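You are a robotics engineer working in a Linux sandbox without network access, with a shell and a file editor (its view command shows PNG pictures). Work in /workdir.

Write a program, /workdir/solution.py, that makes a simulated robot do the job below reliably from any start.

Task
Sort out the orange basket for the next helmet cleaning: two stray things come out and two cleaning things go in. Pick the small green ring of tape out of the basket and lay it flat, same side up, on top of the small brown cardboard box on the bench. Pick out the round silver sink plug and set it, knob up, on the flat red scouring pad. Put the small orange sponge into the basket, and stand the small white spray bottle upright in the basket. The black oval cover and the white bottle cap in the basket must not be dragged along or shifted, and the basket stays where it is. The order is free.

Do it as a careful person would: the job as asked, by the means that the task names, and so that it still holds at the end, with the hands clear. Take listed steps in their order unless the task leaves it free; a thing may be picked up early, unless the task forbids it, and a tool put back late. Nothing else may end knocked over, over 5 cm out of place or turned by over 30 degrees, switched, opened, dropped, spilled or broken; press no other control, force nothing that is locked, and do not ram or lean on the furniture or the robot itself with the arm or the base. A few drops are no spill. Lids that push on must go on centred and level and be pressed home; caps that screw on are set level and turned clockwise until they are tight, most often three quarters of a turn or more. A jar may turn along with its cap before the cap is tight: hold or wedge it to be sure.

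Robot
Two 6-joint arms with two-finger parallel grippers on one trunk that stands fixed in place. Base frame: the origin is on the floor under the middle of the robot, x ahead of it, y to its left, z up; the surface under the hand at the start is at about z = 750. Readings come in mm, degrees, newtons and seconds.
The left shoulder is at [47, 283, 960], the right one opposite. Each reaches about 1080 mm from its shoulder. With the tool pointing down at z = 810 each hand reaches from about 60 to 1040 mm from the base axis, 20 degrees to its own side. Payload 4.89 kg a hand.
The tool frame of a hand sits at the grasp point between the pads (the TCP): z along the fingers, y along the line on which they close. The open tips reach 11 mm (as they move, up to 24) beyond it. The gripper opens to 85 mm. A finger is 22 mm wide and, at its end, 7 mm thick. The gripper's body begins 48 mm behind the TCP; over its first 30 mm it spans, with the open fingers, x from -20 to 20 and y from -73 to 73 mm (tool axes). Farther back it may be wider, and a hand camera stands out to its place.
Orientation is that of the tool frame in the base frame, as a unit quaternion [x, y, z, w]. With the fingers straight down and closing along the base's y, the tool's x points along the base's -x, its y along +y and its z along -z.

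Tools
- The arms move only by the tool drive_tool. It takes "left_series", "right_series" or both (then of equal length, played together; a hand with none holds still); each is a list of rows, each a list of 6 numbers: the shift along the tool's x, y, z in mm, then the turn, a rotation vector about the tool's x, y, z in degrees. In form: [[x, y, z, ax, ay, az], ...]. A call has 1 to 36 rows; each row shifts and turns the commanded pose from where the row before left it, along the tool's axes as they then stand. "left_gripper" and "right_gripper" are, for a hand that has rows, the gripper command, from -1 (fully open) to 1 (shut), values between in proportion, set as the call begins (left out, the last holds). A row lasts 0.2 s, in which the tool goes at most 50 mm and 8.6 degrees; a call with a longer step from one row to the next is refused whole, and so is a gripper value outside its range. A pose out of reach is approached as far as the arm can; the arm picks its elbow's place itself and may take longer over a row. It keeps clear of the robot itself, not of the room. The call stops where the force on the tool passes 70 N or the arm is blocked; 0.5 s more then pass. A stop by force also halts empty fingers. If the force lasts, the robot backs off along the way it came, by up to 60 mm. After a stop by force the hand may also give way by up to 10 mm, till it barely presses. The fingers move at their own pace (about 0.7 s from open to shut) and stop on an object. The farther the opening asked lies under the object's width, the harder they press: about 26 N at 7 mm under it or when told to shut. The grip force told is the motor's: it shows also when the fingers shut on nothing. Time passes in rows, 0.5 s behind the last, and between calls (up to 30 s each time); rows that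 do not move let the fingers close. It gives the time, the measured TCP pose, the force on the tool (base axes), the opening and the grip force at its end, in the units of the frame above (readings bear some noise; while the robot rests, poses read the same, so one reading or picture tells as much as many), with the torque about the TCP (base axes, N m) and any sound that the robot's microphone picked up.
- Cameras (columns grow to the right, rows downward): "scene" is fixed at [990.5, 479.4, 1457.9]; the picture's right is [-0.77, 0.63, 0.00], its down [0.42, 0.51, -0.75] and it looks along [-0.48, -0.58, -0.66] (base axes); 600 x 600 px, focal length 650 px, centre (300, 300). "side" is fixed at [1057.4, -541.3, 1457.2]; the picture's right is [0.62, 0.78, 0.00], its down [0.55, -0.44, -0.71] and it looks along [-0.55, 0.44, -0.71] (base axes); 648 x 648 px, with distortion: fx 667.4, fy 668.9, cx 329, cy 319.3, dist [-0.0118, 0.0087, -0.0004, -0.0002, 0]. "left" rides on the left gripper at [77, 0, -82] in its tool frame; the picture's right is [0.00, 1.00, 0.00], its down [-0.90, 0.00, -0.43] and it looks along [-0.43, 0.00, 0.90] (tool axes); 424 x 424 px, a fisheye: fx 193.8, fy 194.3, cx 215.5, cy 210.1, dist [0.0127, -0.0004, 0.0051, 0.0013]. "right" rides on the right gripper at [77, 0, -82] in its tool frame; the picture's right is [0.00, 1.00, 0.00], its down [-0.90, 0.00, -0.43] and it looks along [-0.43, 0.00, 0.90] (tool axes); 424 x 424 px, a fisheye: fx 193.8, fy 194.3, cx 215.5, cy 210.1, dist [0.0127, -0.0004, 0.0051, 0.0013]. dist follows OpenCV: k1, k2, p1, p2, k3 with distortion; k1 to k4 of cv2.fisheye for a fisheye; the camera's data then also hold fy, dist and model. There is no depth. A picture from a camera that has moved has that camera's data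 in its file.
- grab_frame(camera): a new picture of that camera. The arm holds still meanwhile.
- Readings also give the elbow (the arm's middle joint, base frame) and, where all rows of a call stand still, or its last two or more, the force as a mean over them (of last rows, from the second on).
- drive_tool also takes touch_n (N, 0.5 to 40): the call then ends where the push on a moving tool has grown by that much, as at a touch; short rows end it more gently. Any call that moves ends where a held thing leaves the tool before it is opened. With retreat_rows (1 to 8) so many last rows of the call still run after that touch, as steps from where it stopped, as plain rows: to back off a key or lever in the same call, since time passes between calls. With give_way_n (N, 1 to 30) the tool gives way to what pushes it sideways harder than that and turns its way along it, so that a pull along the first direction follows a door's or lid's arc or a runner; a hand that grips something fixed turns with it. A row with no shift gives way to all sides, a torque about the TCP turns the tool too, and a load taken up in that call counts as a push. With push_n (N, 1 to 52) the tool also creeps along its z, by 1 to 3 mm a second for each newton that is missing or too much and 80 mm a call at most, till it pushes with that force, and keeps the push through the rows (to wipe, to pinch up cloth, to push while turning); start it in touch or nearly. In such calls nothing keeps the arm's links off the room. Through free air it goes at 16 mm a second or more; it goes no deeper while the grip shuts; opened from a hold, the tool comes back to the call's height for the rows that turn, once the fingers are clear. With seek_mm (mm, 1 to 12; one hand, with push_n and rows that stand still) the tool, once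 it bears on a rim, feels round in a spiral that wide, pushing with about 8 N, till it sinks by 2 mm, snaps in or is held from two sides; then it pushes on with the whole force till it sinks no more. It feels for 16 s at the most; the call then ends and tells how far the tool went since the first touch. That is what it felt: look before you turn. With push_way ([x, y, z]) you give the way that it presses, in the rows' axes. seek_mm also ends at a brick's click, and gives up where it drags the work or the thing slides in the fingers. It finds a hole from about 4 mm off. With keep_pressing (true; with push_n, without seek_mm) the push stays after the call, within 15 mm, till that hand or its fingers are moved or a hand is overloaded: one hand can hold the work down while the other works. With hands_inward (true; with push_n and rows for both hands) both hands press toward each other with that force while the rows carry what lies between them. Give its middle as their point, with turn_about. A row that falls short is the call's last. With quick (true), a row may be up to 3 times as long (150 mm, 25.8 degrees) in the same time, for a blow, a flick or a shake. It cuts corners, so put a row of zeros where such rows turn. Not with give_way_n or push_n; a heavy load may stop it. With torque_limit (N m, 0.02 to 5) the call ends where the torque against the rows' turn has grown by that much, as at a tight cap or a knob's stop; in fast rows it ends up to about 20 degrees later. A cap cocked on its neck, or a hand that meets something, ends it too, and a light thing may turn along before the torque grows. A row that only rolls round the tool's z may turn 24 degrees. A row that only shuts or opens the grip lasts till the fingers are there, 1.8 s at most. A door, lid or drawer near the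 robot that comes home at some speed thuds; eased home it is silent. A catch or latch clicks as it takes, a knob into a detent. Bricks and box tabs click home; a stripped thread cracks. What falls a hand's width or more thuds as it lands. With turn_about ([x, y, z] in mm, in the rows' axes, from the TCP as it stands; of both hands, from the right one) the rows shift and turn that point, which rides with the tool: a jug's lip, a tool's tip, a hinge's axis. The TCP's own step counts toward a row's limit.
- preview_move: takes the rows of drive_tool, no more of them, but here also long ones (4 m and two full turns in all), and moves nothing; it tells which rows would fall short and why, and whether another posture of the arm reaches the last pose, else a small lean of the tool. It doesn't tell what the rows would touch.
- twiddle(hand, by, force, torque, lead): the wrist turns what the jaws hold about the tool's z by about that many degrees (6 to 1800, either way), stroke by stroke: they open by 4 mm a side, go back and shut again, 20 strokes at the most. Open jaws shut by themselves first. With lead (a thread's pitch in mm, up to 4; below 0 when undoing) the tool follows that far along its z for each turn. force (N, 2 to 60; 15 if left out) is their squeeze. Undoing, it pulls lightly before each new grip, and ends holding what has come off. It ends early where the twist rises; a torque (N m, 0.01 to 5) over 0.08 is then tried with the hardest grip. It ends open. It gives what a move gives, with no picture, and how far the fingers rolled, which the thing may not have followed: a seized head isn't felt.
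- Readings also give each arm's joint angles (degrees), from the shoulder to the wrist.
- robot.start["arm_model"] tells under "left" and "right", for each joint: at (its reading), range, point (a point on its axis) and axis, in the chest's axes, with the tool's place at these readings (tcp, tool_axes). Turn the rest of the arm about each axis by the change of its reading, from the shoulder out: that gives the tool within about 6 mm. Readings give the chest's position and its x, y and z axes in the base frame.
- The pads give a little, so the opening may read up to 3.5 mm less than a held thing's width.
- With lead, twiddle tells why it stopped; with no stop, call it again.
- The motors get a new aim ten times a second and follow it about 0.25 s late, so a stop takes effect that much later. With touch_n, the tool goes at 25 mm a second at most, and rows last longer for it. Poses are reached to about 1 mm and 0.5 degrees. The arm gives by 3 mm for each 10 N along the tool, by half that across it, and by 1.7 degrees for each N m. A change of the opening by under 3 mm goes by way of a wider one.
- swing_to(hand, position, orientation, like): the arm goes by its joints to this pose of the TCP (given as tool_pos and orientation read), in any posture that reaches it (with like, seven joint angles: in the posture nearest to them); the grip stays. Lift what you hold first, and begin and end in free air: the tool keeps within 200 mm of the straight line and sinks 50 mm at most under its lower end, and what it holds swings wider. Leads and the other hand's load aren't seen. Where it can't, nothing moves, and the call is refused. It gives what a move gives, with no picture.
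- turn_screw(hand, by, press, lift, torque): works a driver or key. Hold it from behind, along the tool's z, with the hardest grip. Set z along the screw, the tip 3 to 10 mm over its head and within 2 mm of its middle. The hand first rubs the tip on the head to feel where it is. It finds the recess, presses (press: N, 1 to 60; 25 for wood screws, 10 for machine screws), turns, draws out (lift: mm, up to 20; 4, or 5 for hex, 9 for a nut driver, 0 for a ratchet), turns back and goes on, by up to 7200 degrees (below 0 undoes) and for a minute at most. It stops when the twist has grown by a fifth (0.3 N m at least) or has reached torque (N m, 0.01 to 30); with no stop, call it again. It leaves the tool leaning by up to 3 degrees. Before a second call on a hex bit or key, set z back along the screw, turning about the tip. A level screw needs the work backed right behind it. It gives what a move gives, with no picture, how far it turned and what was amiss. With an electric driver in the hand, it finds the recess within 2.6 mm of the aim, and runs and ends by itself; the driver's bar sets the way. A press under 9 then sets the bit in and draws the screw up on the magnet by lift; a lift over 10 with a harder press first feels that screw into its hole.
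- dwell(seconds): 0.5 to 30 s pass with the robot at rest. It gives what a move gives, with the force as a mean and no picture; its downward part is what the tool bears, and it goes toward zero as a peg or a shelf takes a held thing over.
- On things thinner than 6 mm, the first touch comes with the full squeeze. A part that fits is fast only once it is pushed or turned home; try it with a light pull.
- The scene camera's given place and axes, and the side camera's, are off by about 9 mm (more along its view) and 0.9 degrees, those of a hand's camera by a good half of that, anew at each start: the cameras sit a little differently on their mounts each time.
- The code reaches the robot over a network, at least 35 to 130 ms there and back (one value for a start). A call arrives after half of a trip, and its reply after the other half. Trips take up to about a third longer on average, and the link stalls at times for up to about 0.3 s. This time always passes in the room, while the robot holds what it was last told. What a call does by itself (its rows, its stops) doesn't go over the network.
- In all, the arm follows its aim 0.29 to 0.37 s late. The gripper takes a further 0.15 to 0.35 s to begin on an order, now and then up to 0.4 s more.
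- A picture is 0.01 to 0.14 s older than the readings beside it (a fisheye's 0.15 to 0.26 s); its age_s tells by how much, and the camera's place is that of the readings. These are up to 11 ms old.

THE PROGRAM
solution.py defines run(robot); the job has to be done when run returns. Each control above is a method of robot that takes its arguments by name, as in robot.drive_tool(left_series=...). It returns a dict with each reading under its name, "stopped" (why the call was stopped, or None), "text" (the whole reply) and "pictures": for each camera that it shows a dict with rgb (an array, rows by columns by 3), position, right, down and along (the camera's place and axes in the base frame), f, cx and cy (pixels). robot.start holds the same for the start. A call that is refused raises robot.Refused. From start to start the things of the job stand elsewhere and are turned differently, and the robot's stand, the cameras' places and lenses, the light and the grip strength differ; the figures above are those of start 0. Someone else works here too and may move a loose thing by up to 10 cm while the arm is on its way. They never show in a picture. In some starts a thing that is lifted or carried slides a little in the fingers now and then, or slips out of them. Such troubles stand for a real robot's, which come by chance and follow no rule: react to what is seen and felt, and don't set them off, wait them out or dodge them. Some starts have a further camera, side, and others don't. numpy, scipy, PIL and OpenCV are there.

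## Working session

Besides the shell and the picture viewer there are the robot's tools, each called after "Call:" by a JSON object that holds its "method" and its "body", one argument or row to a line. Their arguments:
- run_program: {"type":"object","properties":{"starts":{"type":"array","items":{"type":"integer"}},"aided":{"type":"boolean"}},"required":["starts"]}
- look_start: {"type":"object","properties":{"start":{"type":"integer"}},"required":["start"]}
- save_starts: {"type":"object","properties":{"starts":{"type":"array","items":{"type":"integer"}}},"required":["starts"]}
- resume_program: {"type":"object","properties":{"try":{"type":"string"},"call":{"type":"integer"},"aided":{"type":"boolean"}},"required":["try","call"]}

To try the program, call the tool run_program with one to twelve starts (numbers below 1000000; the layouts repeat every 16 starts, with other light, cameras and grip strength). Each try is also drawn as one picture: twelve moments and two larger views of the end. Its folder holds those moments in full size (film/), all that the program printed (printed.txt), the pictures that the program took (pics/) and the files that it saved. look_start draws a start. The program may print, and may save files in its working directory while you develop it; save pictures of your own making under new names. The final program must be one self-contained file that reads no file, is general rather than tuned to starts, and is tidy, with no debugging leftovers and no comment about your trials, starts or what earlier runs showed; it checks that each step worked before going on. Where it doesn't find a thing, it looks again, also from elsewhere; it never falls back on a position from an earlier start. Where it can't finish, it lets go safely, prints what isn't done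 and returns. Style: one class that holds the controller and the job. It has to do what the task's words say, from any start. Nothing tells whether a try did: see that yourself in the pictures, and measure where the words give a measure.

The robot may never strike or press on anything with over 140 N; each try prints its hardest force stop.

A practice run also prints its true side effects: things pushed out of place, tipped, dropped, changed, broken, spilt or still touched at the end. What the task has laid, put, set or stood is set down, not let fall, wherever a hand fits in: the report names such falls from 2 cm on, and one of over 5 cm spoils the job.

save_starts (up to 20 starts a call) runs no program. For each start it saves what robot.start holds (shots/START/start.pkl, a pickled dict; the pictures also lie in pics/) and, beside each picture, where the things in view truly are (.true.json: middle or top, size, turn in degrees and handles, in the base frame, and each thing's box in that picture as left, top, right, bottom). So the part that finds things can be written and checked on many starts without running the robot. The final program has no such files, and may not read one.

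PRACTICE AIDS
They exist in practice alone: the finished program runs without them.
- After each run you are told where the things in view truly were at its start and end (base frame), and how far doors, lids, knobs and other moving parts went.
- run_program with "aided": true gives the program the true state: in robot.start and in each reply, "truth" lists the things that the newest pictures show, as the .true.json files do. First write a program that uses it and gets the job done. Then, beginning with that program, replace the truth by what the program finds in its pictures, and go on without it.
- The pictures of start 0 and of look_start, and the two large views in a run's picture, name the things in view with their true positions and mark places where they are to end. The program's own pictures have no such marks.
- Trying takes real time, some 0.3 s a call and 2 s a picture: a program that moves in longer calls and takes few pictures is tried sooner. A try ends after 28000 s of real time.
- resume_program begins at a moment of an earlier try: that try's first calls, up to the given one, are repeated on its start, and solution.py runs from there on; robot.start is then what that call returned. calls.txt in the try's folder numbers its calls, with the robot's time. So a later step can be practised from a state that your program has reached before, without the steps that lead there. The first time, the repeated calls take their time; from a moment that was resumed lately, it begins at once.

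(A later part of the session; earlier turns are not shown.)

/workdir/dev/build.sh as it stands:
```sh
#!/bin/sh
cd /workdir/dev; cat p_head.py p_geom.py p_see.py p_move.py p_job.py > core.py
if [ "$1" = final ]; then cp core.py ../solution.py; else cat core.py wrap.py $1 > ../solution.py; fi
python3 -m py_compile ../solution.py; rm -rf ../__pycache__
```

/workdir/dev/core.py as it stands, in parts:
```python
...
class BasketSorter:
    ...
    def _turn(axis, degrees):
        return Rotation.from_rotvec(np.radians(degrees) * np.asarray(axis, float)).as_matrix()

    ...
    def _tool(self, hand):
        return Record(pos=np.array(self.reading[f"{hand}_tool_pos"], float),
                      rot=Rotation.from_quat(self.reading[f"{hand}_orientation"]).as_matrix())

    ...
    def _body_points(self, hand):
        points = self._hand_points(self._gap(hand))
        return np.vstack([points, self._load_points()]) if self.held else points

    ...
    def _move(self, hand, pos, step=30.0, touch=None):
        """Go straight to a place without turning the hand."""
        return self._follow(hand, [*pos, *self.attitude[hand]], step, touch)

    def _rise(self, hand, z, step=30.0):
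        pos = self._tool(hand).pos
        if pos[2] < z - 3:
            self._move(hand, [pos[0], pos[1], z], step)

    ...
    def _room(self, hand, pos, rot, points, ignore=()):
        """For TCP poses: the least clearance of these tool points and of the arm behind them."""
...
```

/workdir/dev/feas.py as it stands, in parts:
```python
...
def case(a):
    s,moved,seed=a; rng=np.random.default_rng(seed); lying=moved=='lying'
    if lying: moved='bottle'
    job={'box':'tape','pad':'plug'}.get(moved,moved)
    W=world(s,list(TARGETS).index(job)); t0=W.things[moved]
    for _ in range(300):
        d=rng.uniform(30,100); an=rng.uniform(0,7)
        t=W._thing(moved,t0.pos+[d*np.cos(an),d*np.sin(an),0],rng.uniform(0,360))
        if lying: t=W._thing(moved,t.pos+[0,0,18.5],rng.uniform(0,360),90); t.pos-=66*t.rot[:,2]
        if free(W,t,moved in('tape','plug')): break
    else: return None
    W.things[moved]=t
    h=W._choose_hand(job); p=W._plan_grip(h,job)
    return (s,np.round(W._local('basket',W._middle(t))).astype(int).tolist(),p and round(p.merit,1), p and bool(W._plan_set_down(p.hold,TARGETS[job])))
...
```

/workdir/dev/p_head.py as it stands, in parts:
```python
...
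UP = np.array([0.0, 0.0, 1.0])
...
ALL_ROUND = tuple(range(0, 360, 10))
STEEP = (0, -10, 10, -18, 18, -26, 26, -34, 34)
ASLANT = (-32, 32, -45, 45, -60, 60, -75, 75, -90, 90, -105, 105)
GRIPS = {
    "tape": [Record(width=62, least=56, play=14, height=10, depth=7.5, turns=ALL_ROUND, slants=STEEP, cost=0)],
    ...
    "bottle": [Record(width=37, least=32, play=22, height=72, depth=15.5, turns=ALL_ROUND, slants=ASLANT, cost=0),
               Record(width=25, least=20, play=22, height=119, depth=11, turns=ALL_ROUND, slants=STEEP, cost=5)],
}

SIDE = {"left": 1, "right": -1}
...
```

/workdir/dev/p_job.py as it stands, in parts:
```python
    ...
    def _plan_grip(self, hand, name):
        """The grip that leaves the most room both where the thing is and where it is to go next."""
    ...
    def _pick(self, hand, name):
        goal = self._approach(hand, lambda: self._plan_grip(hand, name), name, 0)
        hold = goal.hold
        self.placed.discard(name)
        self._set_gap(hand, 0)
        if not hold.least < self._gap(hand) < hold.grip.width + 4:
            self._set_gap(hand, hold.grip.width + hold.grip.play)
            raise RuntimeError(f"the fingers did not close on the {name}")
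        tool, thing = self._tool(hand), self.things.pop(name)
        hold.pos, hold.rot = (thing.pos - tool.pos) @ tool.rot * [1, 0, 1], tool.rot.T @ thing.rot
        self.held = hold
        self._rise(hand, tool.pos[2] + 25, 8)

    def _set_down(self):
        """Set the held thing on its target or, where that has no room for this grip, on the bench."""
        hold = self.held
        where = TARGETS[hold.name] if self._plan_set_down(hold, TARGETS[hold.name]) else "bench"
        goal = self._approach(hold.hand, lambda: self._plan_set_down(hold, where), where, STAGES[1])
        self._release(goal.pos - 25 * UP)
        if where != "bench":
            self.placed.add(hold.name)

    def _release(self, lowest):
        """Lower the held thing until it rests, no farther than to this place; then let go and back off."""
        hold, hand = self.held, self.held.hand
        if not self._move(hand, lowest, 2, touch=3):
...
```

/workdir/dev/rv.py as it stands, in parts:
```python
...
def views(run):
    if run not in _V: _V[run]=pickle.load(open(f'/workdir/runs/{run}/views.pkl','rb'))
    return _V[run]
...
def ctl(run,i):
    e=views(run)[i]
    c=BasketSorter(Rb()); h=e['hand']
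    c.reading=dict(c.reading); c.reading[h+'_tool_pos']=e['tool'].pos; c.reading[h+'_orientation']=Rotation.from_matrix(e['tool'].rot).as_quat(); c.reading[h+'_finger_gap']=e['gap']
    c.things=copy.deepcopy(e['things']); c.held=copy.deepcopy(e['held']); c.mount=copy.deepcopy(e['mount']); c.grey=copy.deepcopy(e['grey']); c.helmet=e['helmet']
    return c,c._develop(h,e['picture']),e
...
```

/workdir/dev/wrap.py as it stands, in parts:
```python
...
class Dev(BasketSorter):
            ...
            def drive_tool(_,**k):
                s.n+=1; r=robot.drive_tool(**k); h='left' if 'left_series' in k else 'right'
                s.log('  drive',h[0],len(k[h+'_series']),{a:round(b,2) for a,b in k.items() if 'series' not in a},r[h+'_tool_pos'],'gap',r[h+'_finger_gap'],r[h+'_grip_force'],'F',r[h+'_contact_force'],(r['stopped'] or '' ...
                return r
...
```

```bash
cd /workdir; awk '$1>=111 && $1<=135' runs/009_start33/dev.txt | grep -v "^[0-9. ]*look" | cut -c1-135 | sed -E 's/^([0-9]+) [0-9.]+ +/\1 /' | head -22; echo; awk '$1>=122 && $1<=170' runs/009_start18/dev.txt | grep -E "TRUTH moved basket|PLAN|drive" | cut -c1-125 | sed -E 's/^([0-9]+) [0-9.]+ +/\1 /' | grep -B4 -E "TRUTH moved basket" | head -24
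```

```text
111 drive r 10 {'touch_n': 5} [863.6, 9.9, 832.0] gap 58.8 0.0 F [-0.3, -0.1, -0.2] 
112 detect bottle ([866.8, 15.1, 750.0], -18, 'tilt', 0, 'err', [0.8, 1.1]) 1.0
113 drive r 6 {'right_gripper': 1.0} [863.7, 9.8, 832.3] gap 37.2 36.7 F [-0.1, 0.7, 0.1] 
114 drive r 6 {} [862.5, 9.1, 857.2] gap 37.2 36.8 F [0.5, 0.1, -1.0] 
115 drive r 11 {} [861.7, 8.5, 875.8] gap 36.7 36.3 F [-0.5, 0.8, -1.8] 
115 TROUBLE RuntimeError('the right arm fell short of its goal')
115 PLAN right None ([553.8, 98.6, 832.3], [-101.0, 32.0], 18.3, 'bench') 0.0
116 drive r 20 {} [553.2, 99.7, 951.1] gap 36.7 36.2 F [0.3, -0.9, -1.4] 
118 drive r 4 {'touch_n': 5} [554.8, 98.3, 922.2] gap 36.7 36.4 F [-0.1, -0.8, -0.7] 
120 drive r 7 {'touch_n': 5} [553.9, 99.9, 867.3] gap 36.7 35.9 F [-0.3, 0.6, 0.0] 
122 drive r 32 {'touch_n': 3} [553.1, 97.2, 832.2] gap 36.7 36.5 F [1.1, -0.5, 0.5] stopped in row 21 (right hand): the force o
123 drive r 6 {'right_gripper': -0.38} [553.1, 97.2, 832.2] gap 58.7 0.0 F [0.2, 0.3, -0.6] 
124 drive r 7 {} [552.9, 97.6, 861.8] gap 58.7 0.0 F [-0.4, 0.6, 0.4] 
125 drive r 6 {} [552.8, 98.7, 943.0] gap 58.7 0.0 F [-0.2, 0.3, 0.5] 
126 drive r 31 {} [616.6, 146.7, 1066.9] gap 58.7 0.1 F [-0.9, 0.0, -0.1] 
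127 detect bottle ([554.8, 101.7, 750.0], 2, 'tilt', 0, 'err', [-0.2, -0.3]) 1.0
128 drive r 7 {} [642.6, 27.6, 1067.3] gap 58.7 0.0 F [-0.5, 0.4, -0.9] 
129 detect bottle ([553.3, 101.3, 750.0], -6, 'tilt', 0, 'err', [-1.7, -0.7]) 1.0
129 detect sponge None None
129 PLAN right bottle ([552.9, 107.5, 832.1], [94.0, 32.0], 15.2, (37, 32)) 0.1
130 drive r 17 {} [554.5, 109.5, 952.4] gap 58.7 0.1 F [0.5, -0.3, 0.1] 
131 drive r 6 {'right_gripper': -0.38} [554.5, 109.5, 952.5] gap 58.7 0.1 F [0.1, -0.9, -0.1] 

132 drive l 6 {} [606.5, 257.9, 805.4] gap 36.7 29.0 F [0.2, 0.2, -0.7] 
132 PLAN left bench ([452.4, -88.8, 780.1], [-150.0, -15.0], 12.3, 'bench') 0.1
133 drive l 9 {} [606.9, 259.7, 946.2] gap 36.7 27.8 F [-0.5, 0.4, -1.4] 
134 drive l 20 {} [451.8, -90.2, 936.8] gap 36.7 28.4 F [-0.2, -0.1, -0.7] 
135 TRUTH moved basket [523.0, 95.0, 815.0] -> [524.0, 83.0, 815.0] tilt 0
--
141 drive l 6 {'left_gripper': -0.38} [452.7, -88.2, 780.1] gap 58.8 0.0 F [0.4, 0.2, 0.4] 
142 drive l 7 {} [452.6, -88.2, 809.1] gap 58.8 0.1 F [0.3, -0.3, 0.0] 
143 drive l 9 {} [452.2, -88.0, 959.2] gap 58.8 0.1 F [-0.2, -0.3, -0.6] 
144 drive l 25 {} [503.3, -142.1, 1067.5] gap 58.5 0.0 F [1.5, -0.1, 0.0] 
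145 TRUTH moved basket [524.0, 83.0, 815.0] -> [524.0, 85.0, 815.0] tilt 0
```

```bash
cd /workdir; cat > solution.py <<'EOF'
import numpy as np
from scipy.spatial.transform import Rotation
def run(robot):
    s=robot.start
    print(s['right_tool_pos'],s['right_joint angles'])
    R=Rotation.from_quat(s['right_orientation']).as_matrix()
    up=(np.array([0,0,1.])@R)
    print(robot.preview_move(right_series=[[*(up*20),0,0,0]]*12)['text'][:600])
    r=robot.drive_tool(right_series=[[*(up*20),0,0,0]]*10)
    print(r['right_tool_pos'],r['right_joint angles'],r['text'][:400])
EOF
sed -n 113,116p runs/009_start33/calls.txt
```

```text
113 273.8 s drive_tool
114 275.8 s drive_tool
115 278.1 s drive_tool
116 283.0 s drive_tool
```

Call:
{"method": "resume_program", "body": {
  "try": "009_start33",
  "call": 114
}}

```text
start 33: the program ran to its end; ended at 279 s after 2 calls; force stops 0; side effects: spray is still touched; picture: runs/010_start33/film.png
truly, at the start (base frame, mm): insulating tape middle [621.0, -98.0, 763.0], turned -162.0 degrees; pivot kit box middle [791.0, -386.0, 770.0], turned 28.0 degrees; plug middle [515.0, -142.0, 767.0], turned -162.0 degrees; scouring pad middle [524.0, -496.0, 755.0], turned 86.0 degrees; orange applicator sponge middle [570.0, 200.0, 762.0]; basket top [593.0, -107.0, 754.0], turned -72.0 degrees; small white spray bottle middle [866.0, 14.0, 816.0], turned 33.0 degrees; spare pivot cover middle [686.0, -76.0, 758.0], turned -71.0 degrees; yellow oil bottle cap middle [573.0, -130.0, 763.0], turned -162.0 degrees; orange basket middle [593.0, -107.0, 815.0], turned -72.0 degrees; spray button middle [866.0, 14.0, 894.0], slid to -0.0 (shut 0.0, open 5.0); grey helmet visor middle [888.0, 243.0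, 860.0], turned to -0.0 degrees (shut 0.0, open 75.0); grey helmet right vent slider middle [834.0, 431.0, 957.0], slid to -0.0 (shut 0.0, open 9.0); grey helmet middle [888.0, 328.0, 879.0], turned 0.0 degrees
truly, at the end (base frame, mm): insulating tape middle [790.0, -384.0, 799.0], turned -107.0 degrees; pivot kit box middle [791.0, -386.0, 770.0], turned 28.0 degrees; plug middle [528.0, -499.0, 772.0], turned -101.0 degrees; scouring pad middle [524.0, -496.0, 754.0], turned 87.0 degrees; orange applicator sponge middle [623.0, -97.0, 766.0]; basket top [593.0, -107.0, 754.0], turned -72.0 degrees; small white spray bottle middle [865.0, 13.0, 1042.0], turned 34.0 degrees; spare pivot cover middle [686.0, -77.0, 758.0], turned -71.0 degrees; yellow oil bottle cap middle [573.0, -129.0, 763.0], turned -162.0 degrees; spray button middle [863.0, 13.0, 1120.0], slid to -0.0 (shut 0.0, open 5.0); grey helmet visor middle [888.0, 243.0, 860.0], turned to -0.0 degrees (shut 0.0, open 75.0); white helmet visor middle [1046.0, -136.0, 850.0], turned to -0.0 degrees (shut 0.0, open 75.0); paper cup middle [914.0, -127.0, 778.0], turned -90.0 degrees; tissue scrap middle [1024.0, 89.0, 754.0], its own corners [[1012.0, 96.0, 752.0], [1014.0, 79.0, 752.0], [1036.0, 82.0, 753.0], [1033.0, 97.0, 752.0]], 100% lying open; white helmet right vent slider middle [1202.0, -82.0, 996.0], slid to -0.0 (shut 0.0, open 9.0); chin strap ring middle [951.0, 195.0, 755.0], turned -90.0 degrees
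truly, parts that move: spray button slides from 0 (shut) to 5 (open) mm: -0 at the start, -0 to -0 on the way, -0 at the end; grey helmet visor turns from 0 (shut) to 75 (open) degrees: -0 at the start, -0 to -0 on the way, -0 at the end; grey helmet right vent slider slides from 0 (shut) to 9 (open) mm: -0 at the start, -0 to -0 on the way, -0 at the end; grey helmet left vent slider slides from 0 (shut) to 9 (open) mm: -0 at the start, -0 to -0 on the way, -0 at the end; red helmet visor turns from 0 (shut) to 75 (open) degrees: 39.6 at the start, 39.6 to 39.6 on the way, 39.6 at the end; white helmet visor turns from 0 (shut) to 75 (open) degrees: -0 at the start, -0 to -0 on the way, -0 at the end; black and yellow helmet visor turns from 0 (shut) to 75 (open) degrees: -0 at the start, -0 to -0 on the way, -0 at the end; white helmet left vent slider slides from 0 (shut) to 9 (open) mm: -0 at the start, -0 to -0 on the way, -0 at the end
[862.5, 9.2, 857.1] [11.7, 60.4, 0.0, 47.8, 117.0, 59.4, 107.3]
every row is in reach
[864.4, 8.3, 1057.6] [11.6, 56.8, 0.0, 25.1, 90.7, 59.3, 107.2] clock: 278.6
left_tool_pos: [337.9, 537.8, 1131.9]
left_orientation: [-0.002, 1.0, 0.0, 0.0]
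left_contact_force: [0.2, 0.7, 0.8]
left_moment: [0.02, -0.02, 0.01]
left_finger_gap: 52.6
left_grip_force: 0.0
left_joint angles: [-49.3, -30.9, 0.0, 113.7, 82.7, 90.0, -49.1]
left_elbow: [-75.0, 250.9, 1325.4]
right_tool_pos: [864.4, 8.3, 1057.6]
right_orientation: [0.699, 0.661, 0.198, -0.189]
right_con
```

```bash
cd /workdir/dev; python3 - <<'EOF'
s=open('p_head.py').read()
s=s.replace('''ASLANT = (-32, 32, -45, 45, -60, 60, -75, 75, -90, 90, -105, 105)
''','''ACROSS = (-75, 75, -90, 90, -105, 105, -120, 120)
ASLANT = (-32, 32, -45, 45, -60, 60, *ACROSS)
''')
s=s.replace('''turns=ALL_ROUND, slants=STEEP, cost=5)],
''','''turns=ALL_ROUND, slants=STEEP, cost=5),
               Record(width=37, least=32, play=16, height=24, depth=15.5, turns=ALL_ROUND, slants=ACROSS, cost=10),
               Record(width=37, least=32, play=16, height=90, depth=15.5, turns=ALL_ROUND, slants=ACROSS, cost=10)],
''')
open('p_head.py','w').write(s)
s=open('p_job.py').read()
s=s.replace('''        self.held = hold
        self._rise(hand, tool.pos[2] + 25, 8)
''','''        self.held = hold
        self._lift(hand)

    def _lift(self, hand):
        """Raise a gripped thing a little, and draw it out from under anything that overhangs it."""
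        tool, points = self._tool(hand), self._body_points(hand)
        self._rise(hand, tool.pos[2] + 25, 8)
        shifts = [np.zeros(3)] + [length * self._turn(UP, yaw)[:, 0] for length in (15, 30) for yaw in range(0, 360, 45)]
        column = tool.pos + np.arange(30, 151, 12)[:, None] * UP
        for shift in shifts:
            if self._room(hand, column + shift, np.tile(tool.rot, (len(column), 1, 1)), points).min() > 1:
                if shift.any():
                    self._move(hand, column[0] + shift, 8)
                break
''')
open('p_job.py','w').write(s)
s=open('feas.py').read().replace("d=rng.uniform(30,100)","d=rng.uniform(15 if lying else 30,100)"); open('feas.py','w').write(s)
EOF
./build.sh;  export OMP_NUM_THREADS=1 OPENBLAS_NUM_THREADS=1; python3 feas.py lying 14; cat > t4.py <<'EOF'
from rv import *
for run in ('009_start23','009_start28','009_start18'):
    V=views(run); i=len(V)-1 if run[-2:]!='18' else [k for k,e in enumerate(V) if e['n']==130][0]
    i=max(k for k,e in enumerate(V[:i+1]) if 'bottle' in e['things'])
    c,v,e=ctl(run,i); c.bench=cv2.convexHull(np.array([t.pos[:2] for t in c.things.values()],np.float32))
    for h in SIDE:
        p=c._plan_grip(h,'bottle'); print(run,h,p and (np.round(p.pos),np.round(p.attitude),round(p.merit,1),p.hold.grip.height,p.hold.slant))
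EOF
python3 t4.py
```

```text
lying 224 infeasible 8 via bench 82 [(2, [142, 95]), (2, [51, 131]), (2, [43, 152]), (5, [-26, -146]), (7, [68, 158]), (8, [-265, -265]), (12, [-461, -459]), (12, [-478, -480])]
009_start23 left (array([654., 271., 780.]), array([53., 15.]), np.float64(-2.8), 24, 105)
009_start23 right None
009_start28 left (array([575., 415., 780.]), array([ 47., -15.]), np.float64(-2.1), 24, -105)
009_start28 right (array([573., 413., 779.]), array([ 47., -30.]), np.float64(-4.3), 24, -120)
009_start18 left (array([607., 258., 780.]), array([-64., -15.]), np.float64(1.3), 72, -105)
009_start18 right (array([588., 296., 780.]), array([-64.,  15.]), np.float64(-0.8), 24, -75)
```

```bash
cd /workdir; ls dev; wc -l dev/*.py solution.py; cat dev/build.sh
```

```text
base.py
build.sh
cam.py
col.py
core.py
ev.py
feas.py
g.py
mock.py
mont.py
p_geom.py
p_head.py
p_job.py
p_move.py
p_see.py
rv.py
sv.py
t1.py
t2.py
t3.py
t4.py
t5.py
tdrop.py
th.py
tlie.py
tp.py
truth.py
v1
wrap.py
    39 dev/base.py
    22 dev/cam.py
    28 dev/col.py
  1070 dev/core.py
    41 dev/ev.py
    33 dev/feas.py
    23 dev/g.py
    76 dev/mock.py
    11 dev/mont.py
   131 dev/p_geom.py
   103 dev/p_head.py
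   272 dev/p_job.py
   266 dev/p_move.py
   298 dev/p_see.py
    36 dev/rv.py
    14 dev/sv.py
    13 dev/t1.py
    24 dev/t2.py
    19 dev/t3.py
     7 dev/t4.py
    19 dev/t5.py
    19 dev/tdrop.py
    34 dev/th.py
    10 dev/tlie.py
    44 dev/tp.py
     7 dev/truth.py
    58 dev/wrap.py
  1128 solution.py
  3845 total
#!/bin/sh
cd /workdir/dev; cat p_head.py p_geom.py p_see.py p_move.py p_job.py > core.py
if [ "$1" = final ]; then cp core.py ../solution.py; else cat core.py wrap.py $1 > ../solution.py; fi
python3 -m py_compile ../solution.py; rm -rf ../__pycache__
```

```bash
cd /workdir; cat dev/p_head.py dev/p_geom.py
```

```text
"""Sort out the orange basket: tape onto the box, plug onto the pad, sponge and bottle in.

Things are found with the hand cameras, by fitting their known shapes to the edges in the
pictures. Grips and paths are chosen for the room that they leave. Lengths are in mm and angles
in degrees, in the robot's base frame unless a name says otherwise.
"""
from types import SimpleNamespace as Record

import cv2
import numpy as np
from scipy.optimize import least_squares
from scipy.spatial.transform import Rotation

BENCH_Z = 750.0
BENCH_AREA = ((300.0, 960.0), (-660.0, 660.0))
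UP = np.array([0.0, 0.0, 1.0])

# A thing is a stack of rounded blocks: half length, half width, corner radius, bottom, top
# and, where the block narrows downward, by how much.
SHAPES = {
    "basket": [(142.6, 100, 20, 122, 128), (149, 34, 12, 124, 127), (133, 91, 8, 0, 122, 14)],
    "tape": [(31, 31, 31, 0, 19)],
    "plug": [(33.5, 33.5, 33.5, 0, 3), (10, 10, 10, 3, 27)],
    "cap": [(14, 14, 14, 0, 18)],
    "cover": [(29, 20, 20, 0, 8), (41, 11, 11, 0, 8)],
    "box": [(42.5, 30, 1, 0, 40)],
    "pad": [(74.3, 49.3, 3, 0, 9)],
    "sponge": [(23.4, 17.5, 7, 2, 23)],
    "bottle": [(18.5, 18.5, 18.5, 1, 100), (12.3, 12.3, 12.3, 100, 129), (7.3, 7.3, 7.3, 129, 152)],
}
BASKET_FLOOR = (117, 75, 4)      # inner half length, half width, height
BASKET_MOUTH = (130, 88, 130)
TAPE_HOLE_RADIUS = 19
HELMET_RADIUS = 130
HELMET_CENTRE_Z = BENCH_Z + 128
TARGETS = {"tape": "box", "plug": "pad", "sponge": "basket", "bottle": "basket"}
BASES = ("pad", "box", "basket")  # things on which others rest
TUMBLERS = ("tape", "bottle")    # things whose tilt is measured, since they can come to rest aslant

# Hue range in degrees and saturation range of the coloured things.
COLOURS = {
    "basket": ((6, 31), (0.42, 1.2)),
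    "sponge": ((18, 34), (0.62, 1.2)),
    "pad": ((-14, 7), (0.42, 1.2)),
    "box": ((27, 46), (0.22, 0.62)),
    "tape": ((75, 170), (0.18, 1.2)),
}

# Ways to hold a thing.
#   width, least  its width between the pads, and the least that the opening reads while it is held
#   play          how much wider the fingers open for it
#   height        of the grip point on the thing's axis
#   depth         how far the fingers may reach under that point
#   turns         of the hand about that axis
#   slants        of the hand against that axis, the best first
#   cost          how much less this way is liked, in mm of room
ALL_ROUND = tuple(range(0, 360, 10))
STEEP = (0, -10, 10, -18, 18, -26, 26, -34, 34)
ACROSS = (-75, 75, -90, 90, -105, 105, -120, 120)
ASLANT = (-32, 32, -45, 45, -60, 60, *ACROSS)
GRIPS = {
    "tape": [Record(width=62, least=56, play=14, height=10, depth=7.5, turns=ALL_ROUND, slants=STEEP, cost=0)],
    "plug": [Record(width=21, least=16, play=17, height=17, depth=9, turns=ALL_ROUND, slants=STEEP, cost=0)],
    "sponge": [Record(width=35, least=2, play=18, height=12, depth=9.5, turns=(0, 180), slants=STEEP, cost=0),
               Record(width=47, least=2, play=18, height=12, depth=9.5, turns=(90, 270), slants=STEEP, cost=1)],
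    "bottle": [Record(width=37, least=32, play=22, height=72, depth=15.5, turns=ALL_ROUND, slants=ASLANT, cost=0),
               Record(width=25, least=20, play=22, height=119, depth=11, turns=ALL_ROUND, slants=STEEP, cost=5),
               Record(width=37, least=32, play=16, height=24, depth=15.5, turns=ALL_ROUND, slants=ACROSS, cost=10),
               Record(width=37, least=32, play=16, height=90, depth=15.5, turns=ALL_ROUND, slants=ACROSS, cost=10)],
}

SIDE = {"left": 1, "right": -1}
FULL_GAP = 85.2
EMPTY_GAP = 1.5
CAMERA_IN_TOOL = np.array([77.0, 0.0, -82.0])
WRIST_BACK, WRIST_LINK, WRIST_OFFSET = 242, 100, 134
ARM_REACH = (200, 800)           # from the shoulder to the end of the forearm
ROLL_LIMIT = 165
LEAN_LIMIT = 60
HIGH_Z = BENCH_Z + 380           # TCP height that clears everything on the bench
LEAST_ROOM, AMPLE_ROOM = 3, 16
STAGES = (90, 35, 0)             # heights over its goal at which a sinking hand stops to look


class BasketSorter:
    """The controller of both arms and the job that they do."""

    def __init__(self, robot):
        self.robot = robot
        self.reading = robot.start
        self.troubles = (RuntimeError, robot.Refused)
        self.things = {}
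        self.helmet = None
        self.bench = None
        self.held = None
        self.placed = set()
        self.active = None
        self.grey = {}
        self.mount = {hand: np.zeros(6) for hand in SIDE}
        self.attitude = {hand: self._read_attitude(hand, 0.0) for hand in SIDE}
        self.shoulder = {hand: np.add(robot.start["chest position"], robot.start["arm_model"][hand]["point"][0])
                         for hand in SIDE}

    # ------------------------------------------------------------------ geometry

    @staticmethod
    def _turn(axis, degrees):
        return Rotation.from_rotvec(np.radians(degrees) * np.asarray(axis, float)).as_matrix()

    @staticmethod
    def _ramp(value, zero, one):
        return np.clip((value - zero) / (one - zero), 0.0, 1.0)

    @classmethod
    def _thing(cls, name, foot, yaw=0.0, tilt=0.0):
        return Record(name=name, pos=np.array(foot, float), rot=cls._turn(UP, yaw) @ cls._turn((0, 1, 0), tilt))

    @staticmethod
    def _heading(direction):
        return np.degrees(np.arctan2(direction[1], direction[0]))

    @staticmethod
    def _tilt(thing):
        return np.degrees(np.arccos(np.clip(thing.rot[2, 2], -1, 1)))

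    @staticmethod
    def _middle(thing):
        return thing.pos + thing.rot[:, 2] * SHAPES[thing.name][-1][4] / 2

    @staticmethod
    def _outside(points, half_length, half_width, radius):
        """Signed distance in the plane from a rounded rectangle about the origin."""
        x = np.abs(points[..., 0]) - half_length + radius
        y = np.abs(points[..., 1]) - half_width + radius
        return np.hypot(np.maximum(x, 0), np.maximum(y, 0)) + np.minimum(np.maximum(x, y), 0) - radius

    @staticmethod
    def _corners(block):
        """Points on the lower and upper rim of a rounded block."""
        half_length, half_width, radius, bottom, top, taper = (*block, 0)[:6]
        angle = np.radians(np.arange(5, 360, 10))
        x = radius * np.cos(angle) + np.sign(np.cos(angle)) * (half_length - radius)
        y = radius * np.sin(angle) + np.sign(np.sin(angle)) * (half_width - radius)
        return np.vstack([np.c_[x - inset * np.sign(x), y - inset * np.sign(y), np.full_like(x, z)]
                          for z, inset in ((bottom, taper), (top, 0))])

    @staticmethod
    def _polyline(corners, spacing):
        """Evenly spaced points along a chain of corners."""
        corners = np.asarray(corners, float)
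        along = np.r_[0, np.cumsum(np.linalg.norm(np.diff(corners, axis=0), axis=1))]
        stops = np.linspace(0, along[-1], int(along[-1] / spacing) + 2)
        return np.column_stack([np.interp(stops, along, column) for column in corners.T])

    @staticmethod
    def _tip(gap):
        """How far the finger tips reach beyond the TCP at this opening."""
        return np.sqrt(57.0 ** 2 - (gap / 2 - 5.8) ** 2) - 32.7

    @classmethod
    def _finger_parts(cls, gap):
        """Convex parts of the fingers and the palm, as corner points in the tool frame."""
        tip, pad = cls._tip(gap), gap / 2
        profiles = [
            (11, [(pad, tip), (pad + 7, tip), (pad + 14, tip - 7), (pad + 14, tip - 37), (pad, tip - 37)]),
            (20, [(pad, tip - 37), (pad + 27, tip - 43), (63 + 0.11 * gap, -58 - 0.15 * gap),
                  (63 + 0.06 * gap, -68 - 0.27 * gap), (0, -95), (0, -48)]),
        ]
        return [np.array([[(x, side * y, z) for y, z in profile] for x in (-half, half)])
                for half, profile in profiles for side in (-1, 1)]

    @classmethod
    def _hand_points(cls, gap):
        """Points on the surface of the fingers, the gripper's body and its cameras, in the tool frame."""
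        faces = [face for part in cls._finger_parts(gap) for face in (*part, part.mean(axis=0))]
        faces += [[(x, y, z) for x, z in profile] for profile, half in (
            ([(-27, -82), (-54, -82), (-54, -121), (-27, -121)], 17),
            ([(38, -118), (65, -92), (88, -81), (99, -104), (76, -116)], 14)) for y in (-half, 0, half)]
        ring = np.radians(np.arange(0, 360, 20))
        body = [np.c_[40 * np.cos(ring), 40 * np.sin(ring), np.full(len(ring), z)] for z in range(-98, -200, -16)]
        return np.vstack([cls._polyline([*face, face[0]], 10) for face in faces] + body)

    @classmethod
    def _orientation(cls, yaw, lean):
        """Tool axes with the fingers down, leant about their closing line, then turned about the vertical."""
        return cls._turn(UP, yaw) @ np.diag([-1.0, 1.0, -1.0]) @ cls._turn((0, 1, 0), lean)

    def _distance(self, thing, points):
        """Signed distance of points from a thing."""
        local = (points - thing.pos) @ thing.rot
        z = local[..., 2]
        if thing.name == "basket":
            length, width = (np.interp(z, (BASKET_FLOOR[2], BASKET_MOUTH[2] - 8), (BASKET_FLOOR[i], BASKET_MOUTH[i]))
                             for i in (0, 1))
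            rim = np.minimum(*(self._outside(local, *block[:3]) for block in SHAPES["basket"][:2]))
            slabs = [(np.maximum(rim, -self._outside(local, length, width, 10)), z - BASKET_MOUTH[2])]
        else:
            slabs = [(self._outside(local, *block[:3]), np.maximum(z - block[4], block[3] - z))
                     for block in SHAPES[thing.name]]
        return np.min([np.hypot(np.maximum(across, 0), np.maximum(upward, 0))
                       + np.minimum(np.maximum(across, upward), 0) for across, upward in slabs], axis=0)

    def _clearance(self, points, ignore=()):
        """Distance of points from the nearest known obstacle."""
        room = np.full(points.shape[:-1], 100.0)
        for thing in self.things.values():
            if thing.name not in ignore:
                size = max(SHAPES[thing.name][0][0], SHAPES[thing.name][-1][4] / 2)
                near = np.all(np.abs(points - self._middle(thing)) < size + 100, axis=-1)
                room[near] = np.minimum(room[near], self._distance(thing, points[near]))
        if self.helmet is not None:
            offset = points - self.helmet
            offset[..., 2] = np.maximum(offset[..., 2], 0)
            room = np.minimum(room, np.linalg.norm(offset, axis=-1) - HELMET_RADIUS)
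        return room

    def _support(self, name, xy):
        """Height of whatever a thing of this name would rest on at these places."""
        height = np.full(np.shape(xy)[:-1], BENCH_Z)
        if name in BASES:
            return height
        for base in BASES:
            if base in self.things:
                block = SHAPES[base][0]
                top = BASKET_FLOOR[2] if base == "basket" else block[4]
                inside = self._outside(self._local(base, xy), *block[:3]) < 0
                height = np.where(inside, BENCH_Z + top, height)
        return height

    def _local(self, name, points):
        """Places in the plane, seen from a known thing's own axes."""
        thing = self.things[name]
        return (np.asarray(points)[..., :2] - thing.pos[:2]) @ thing.rot[:2, :2]
```

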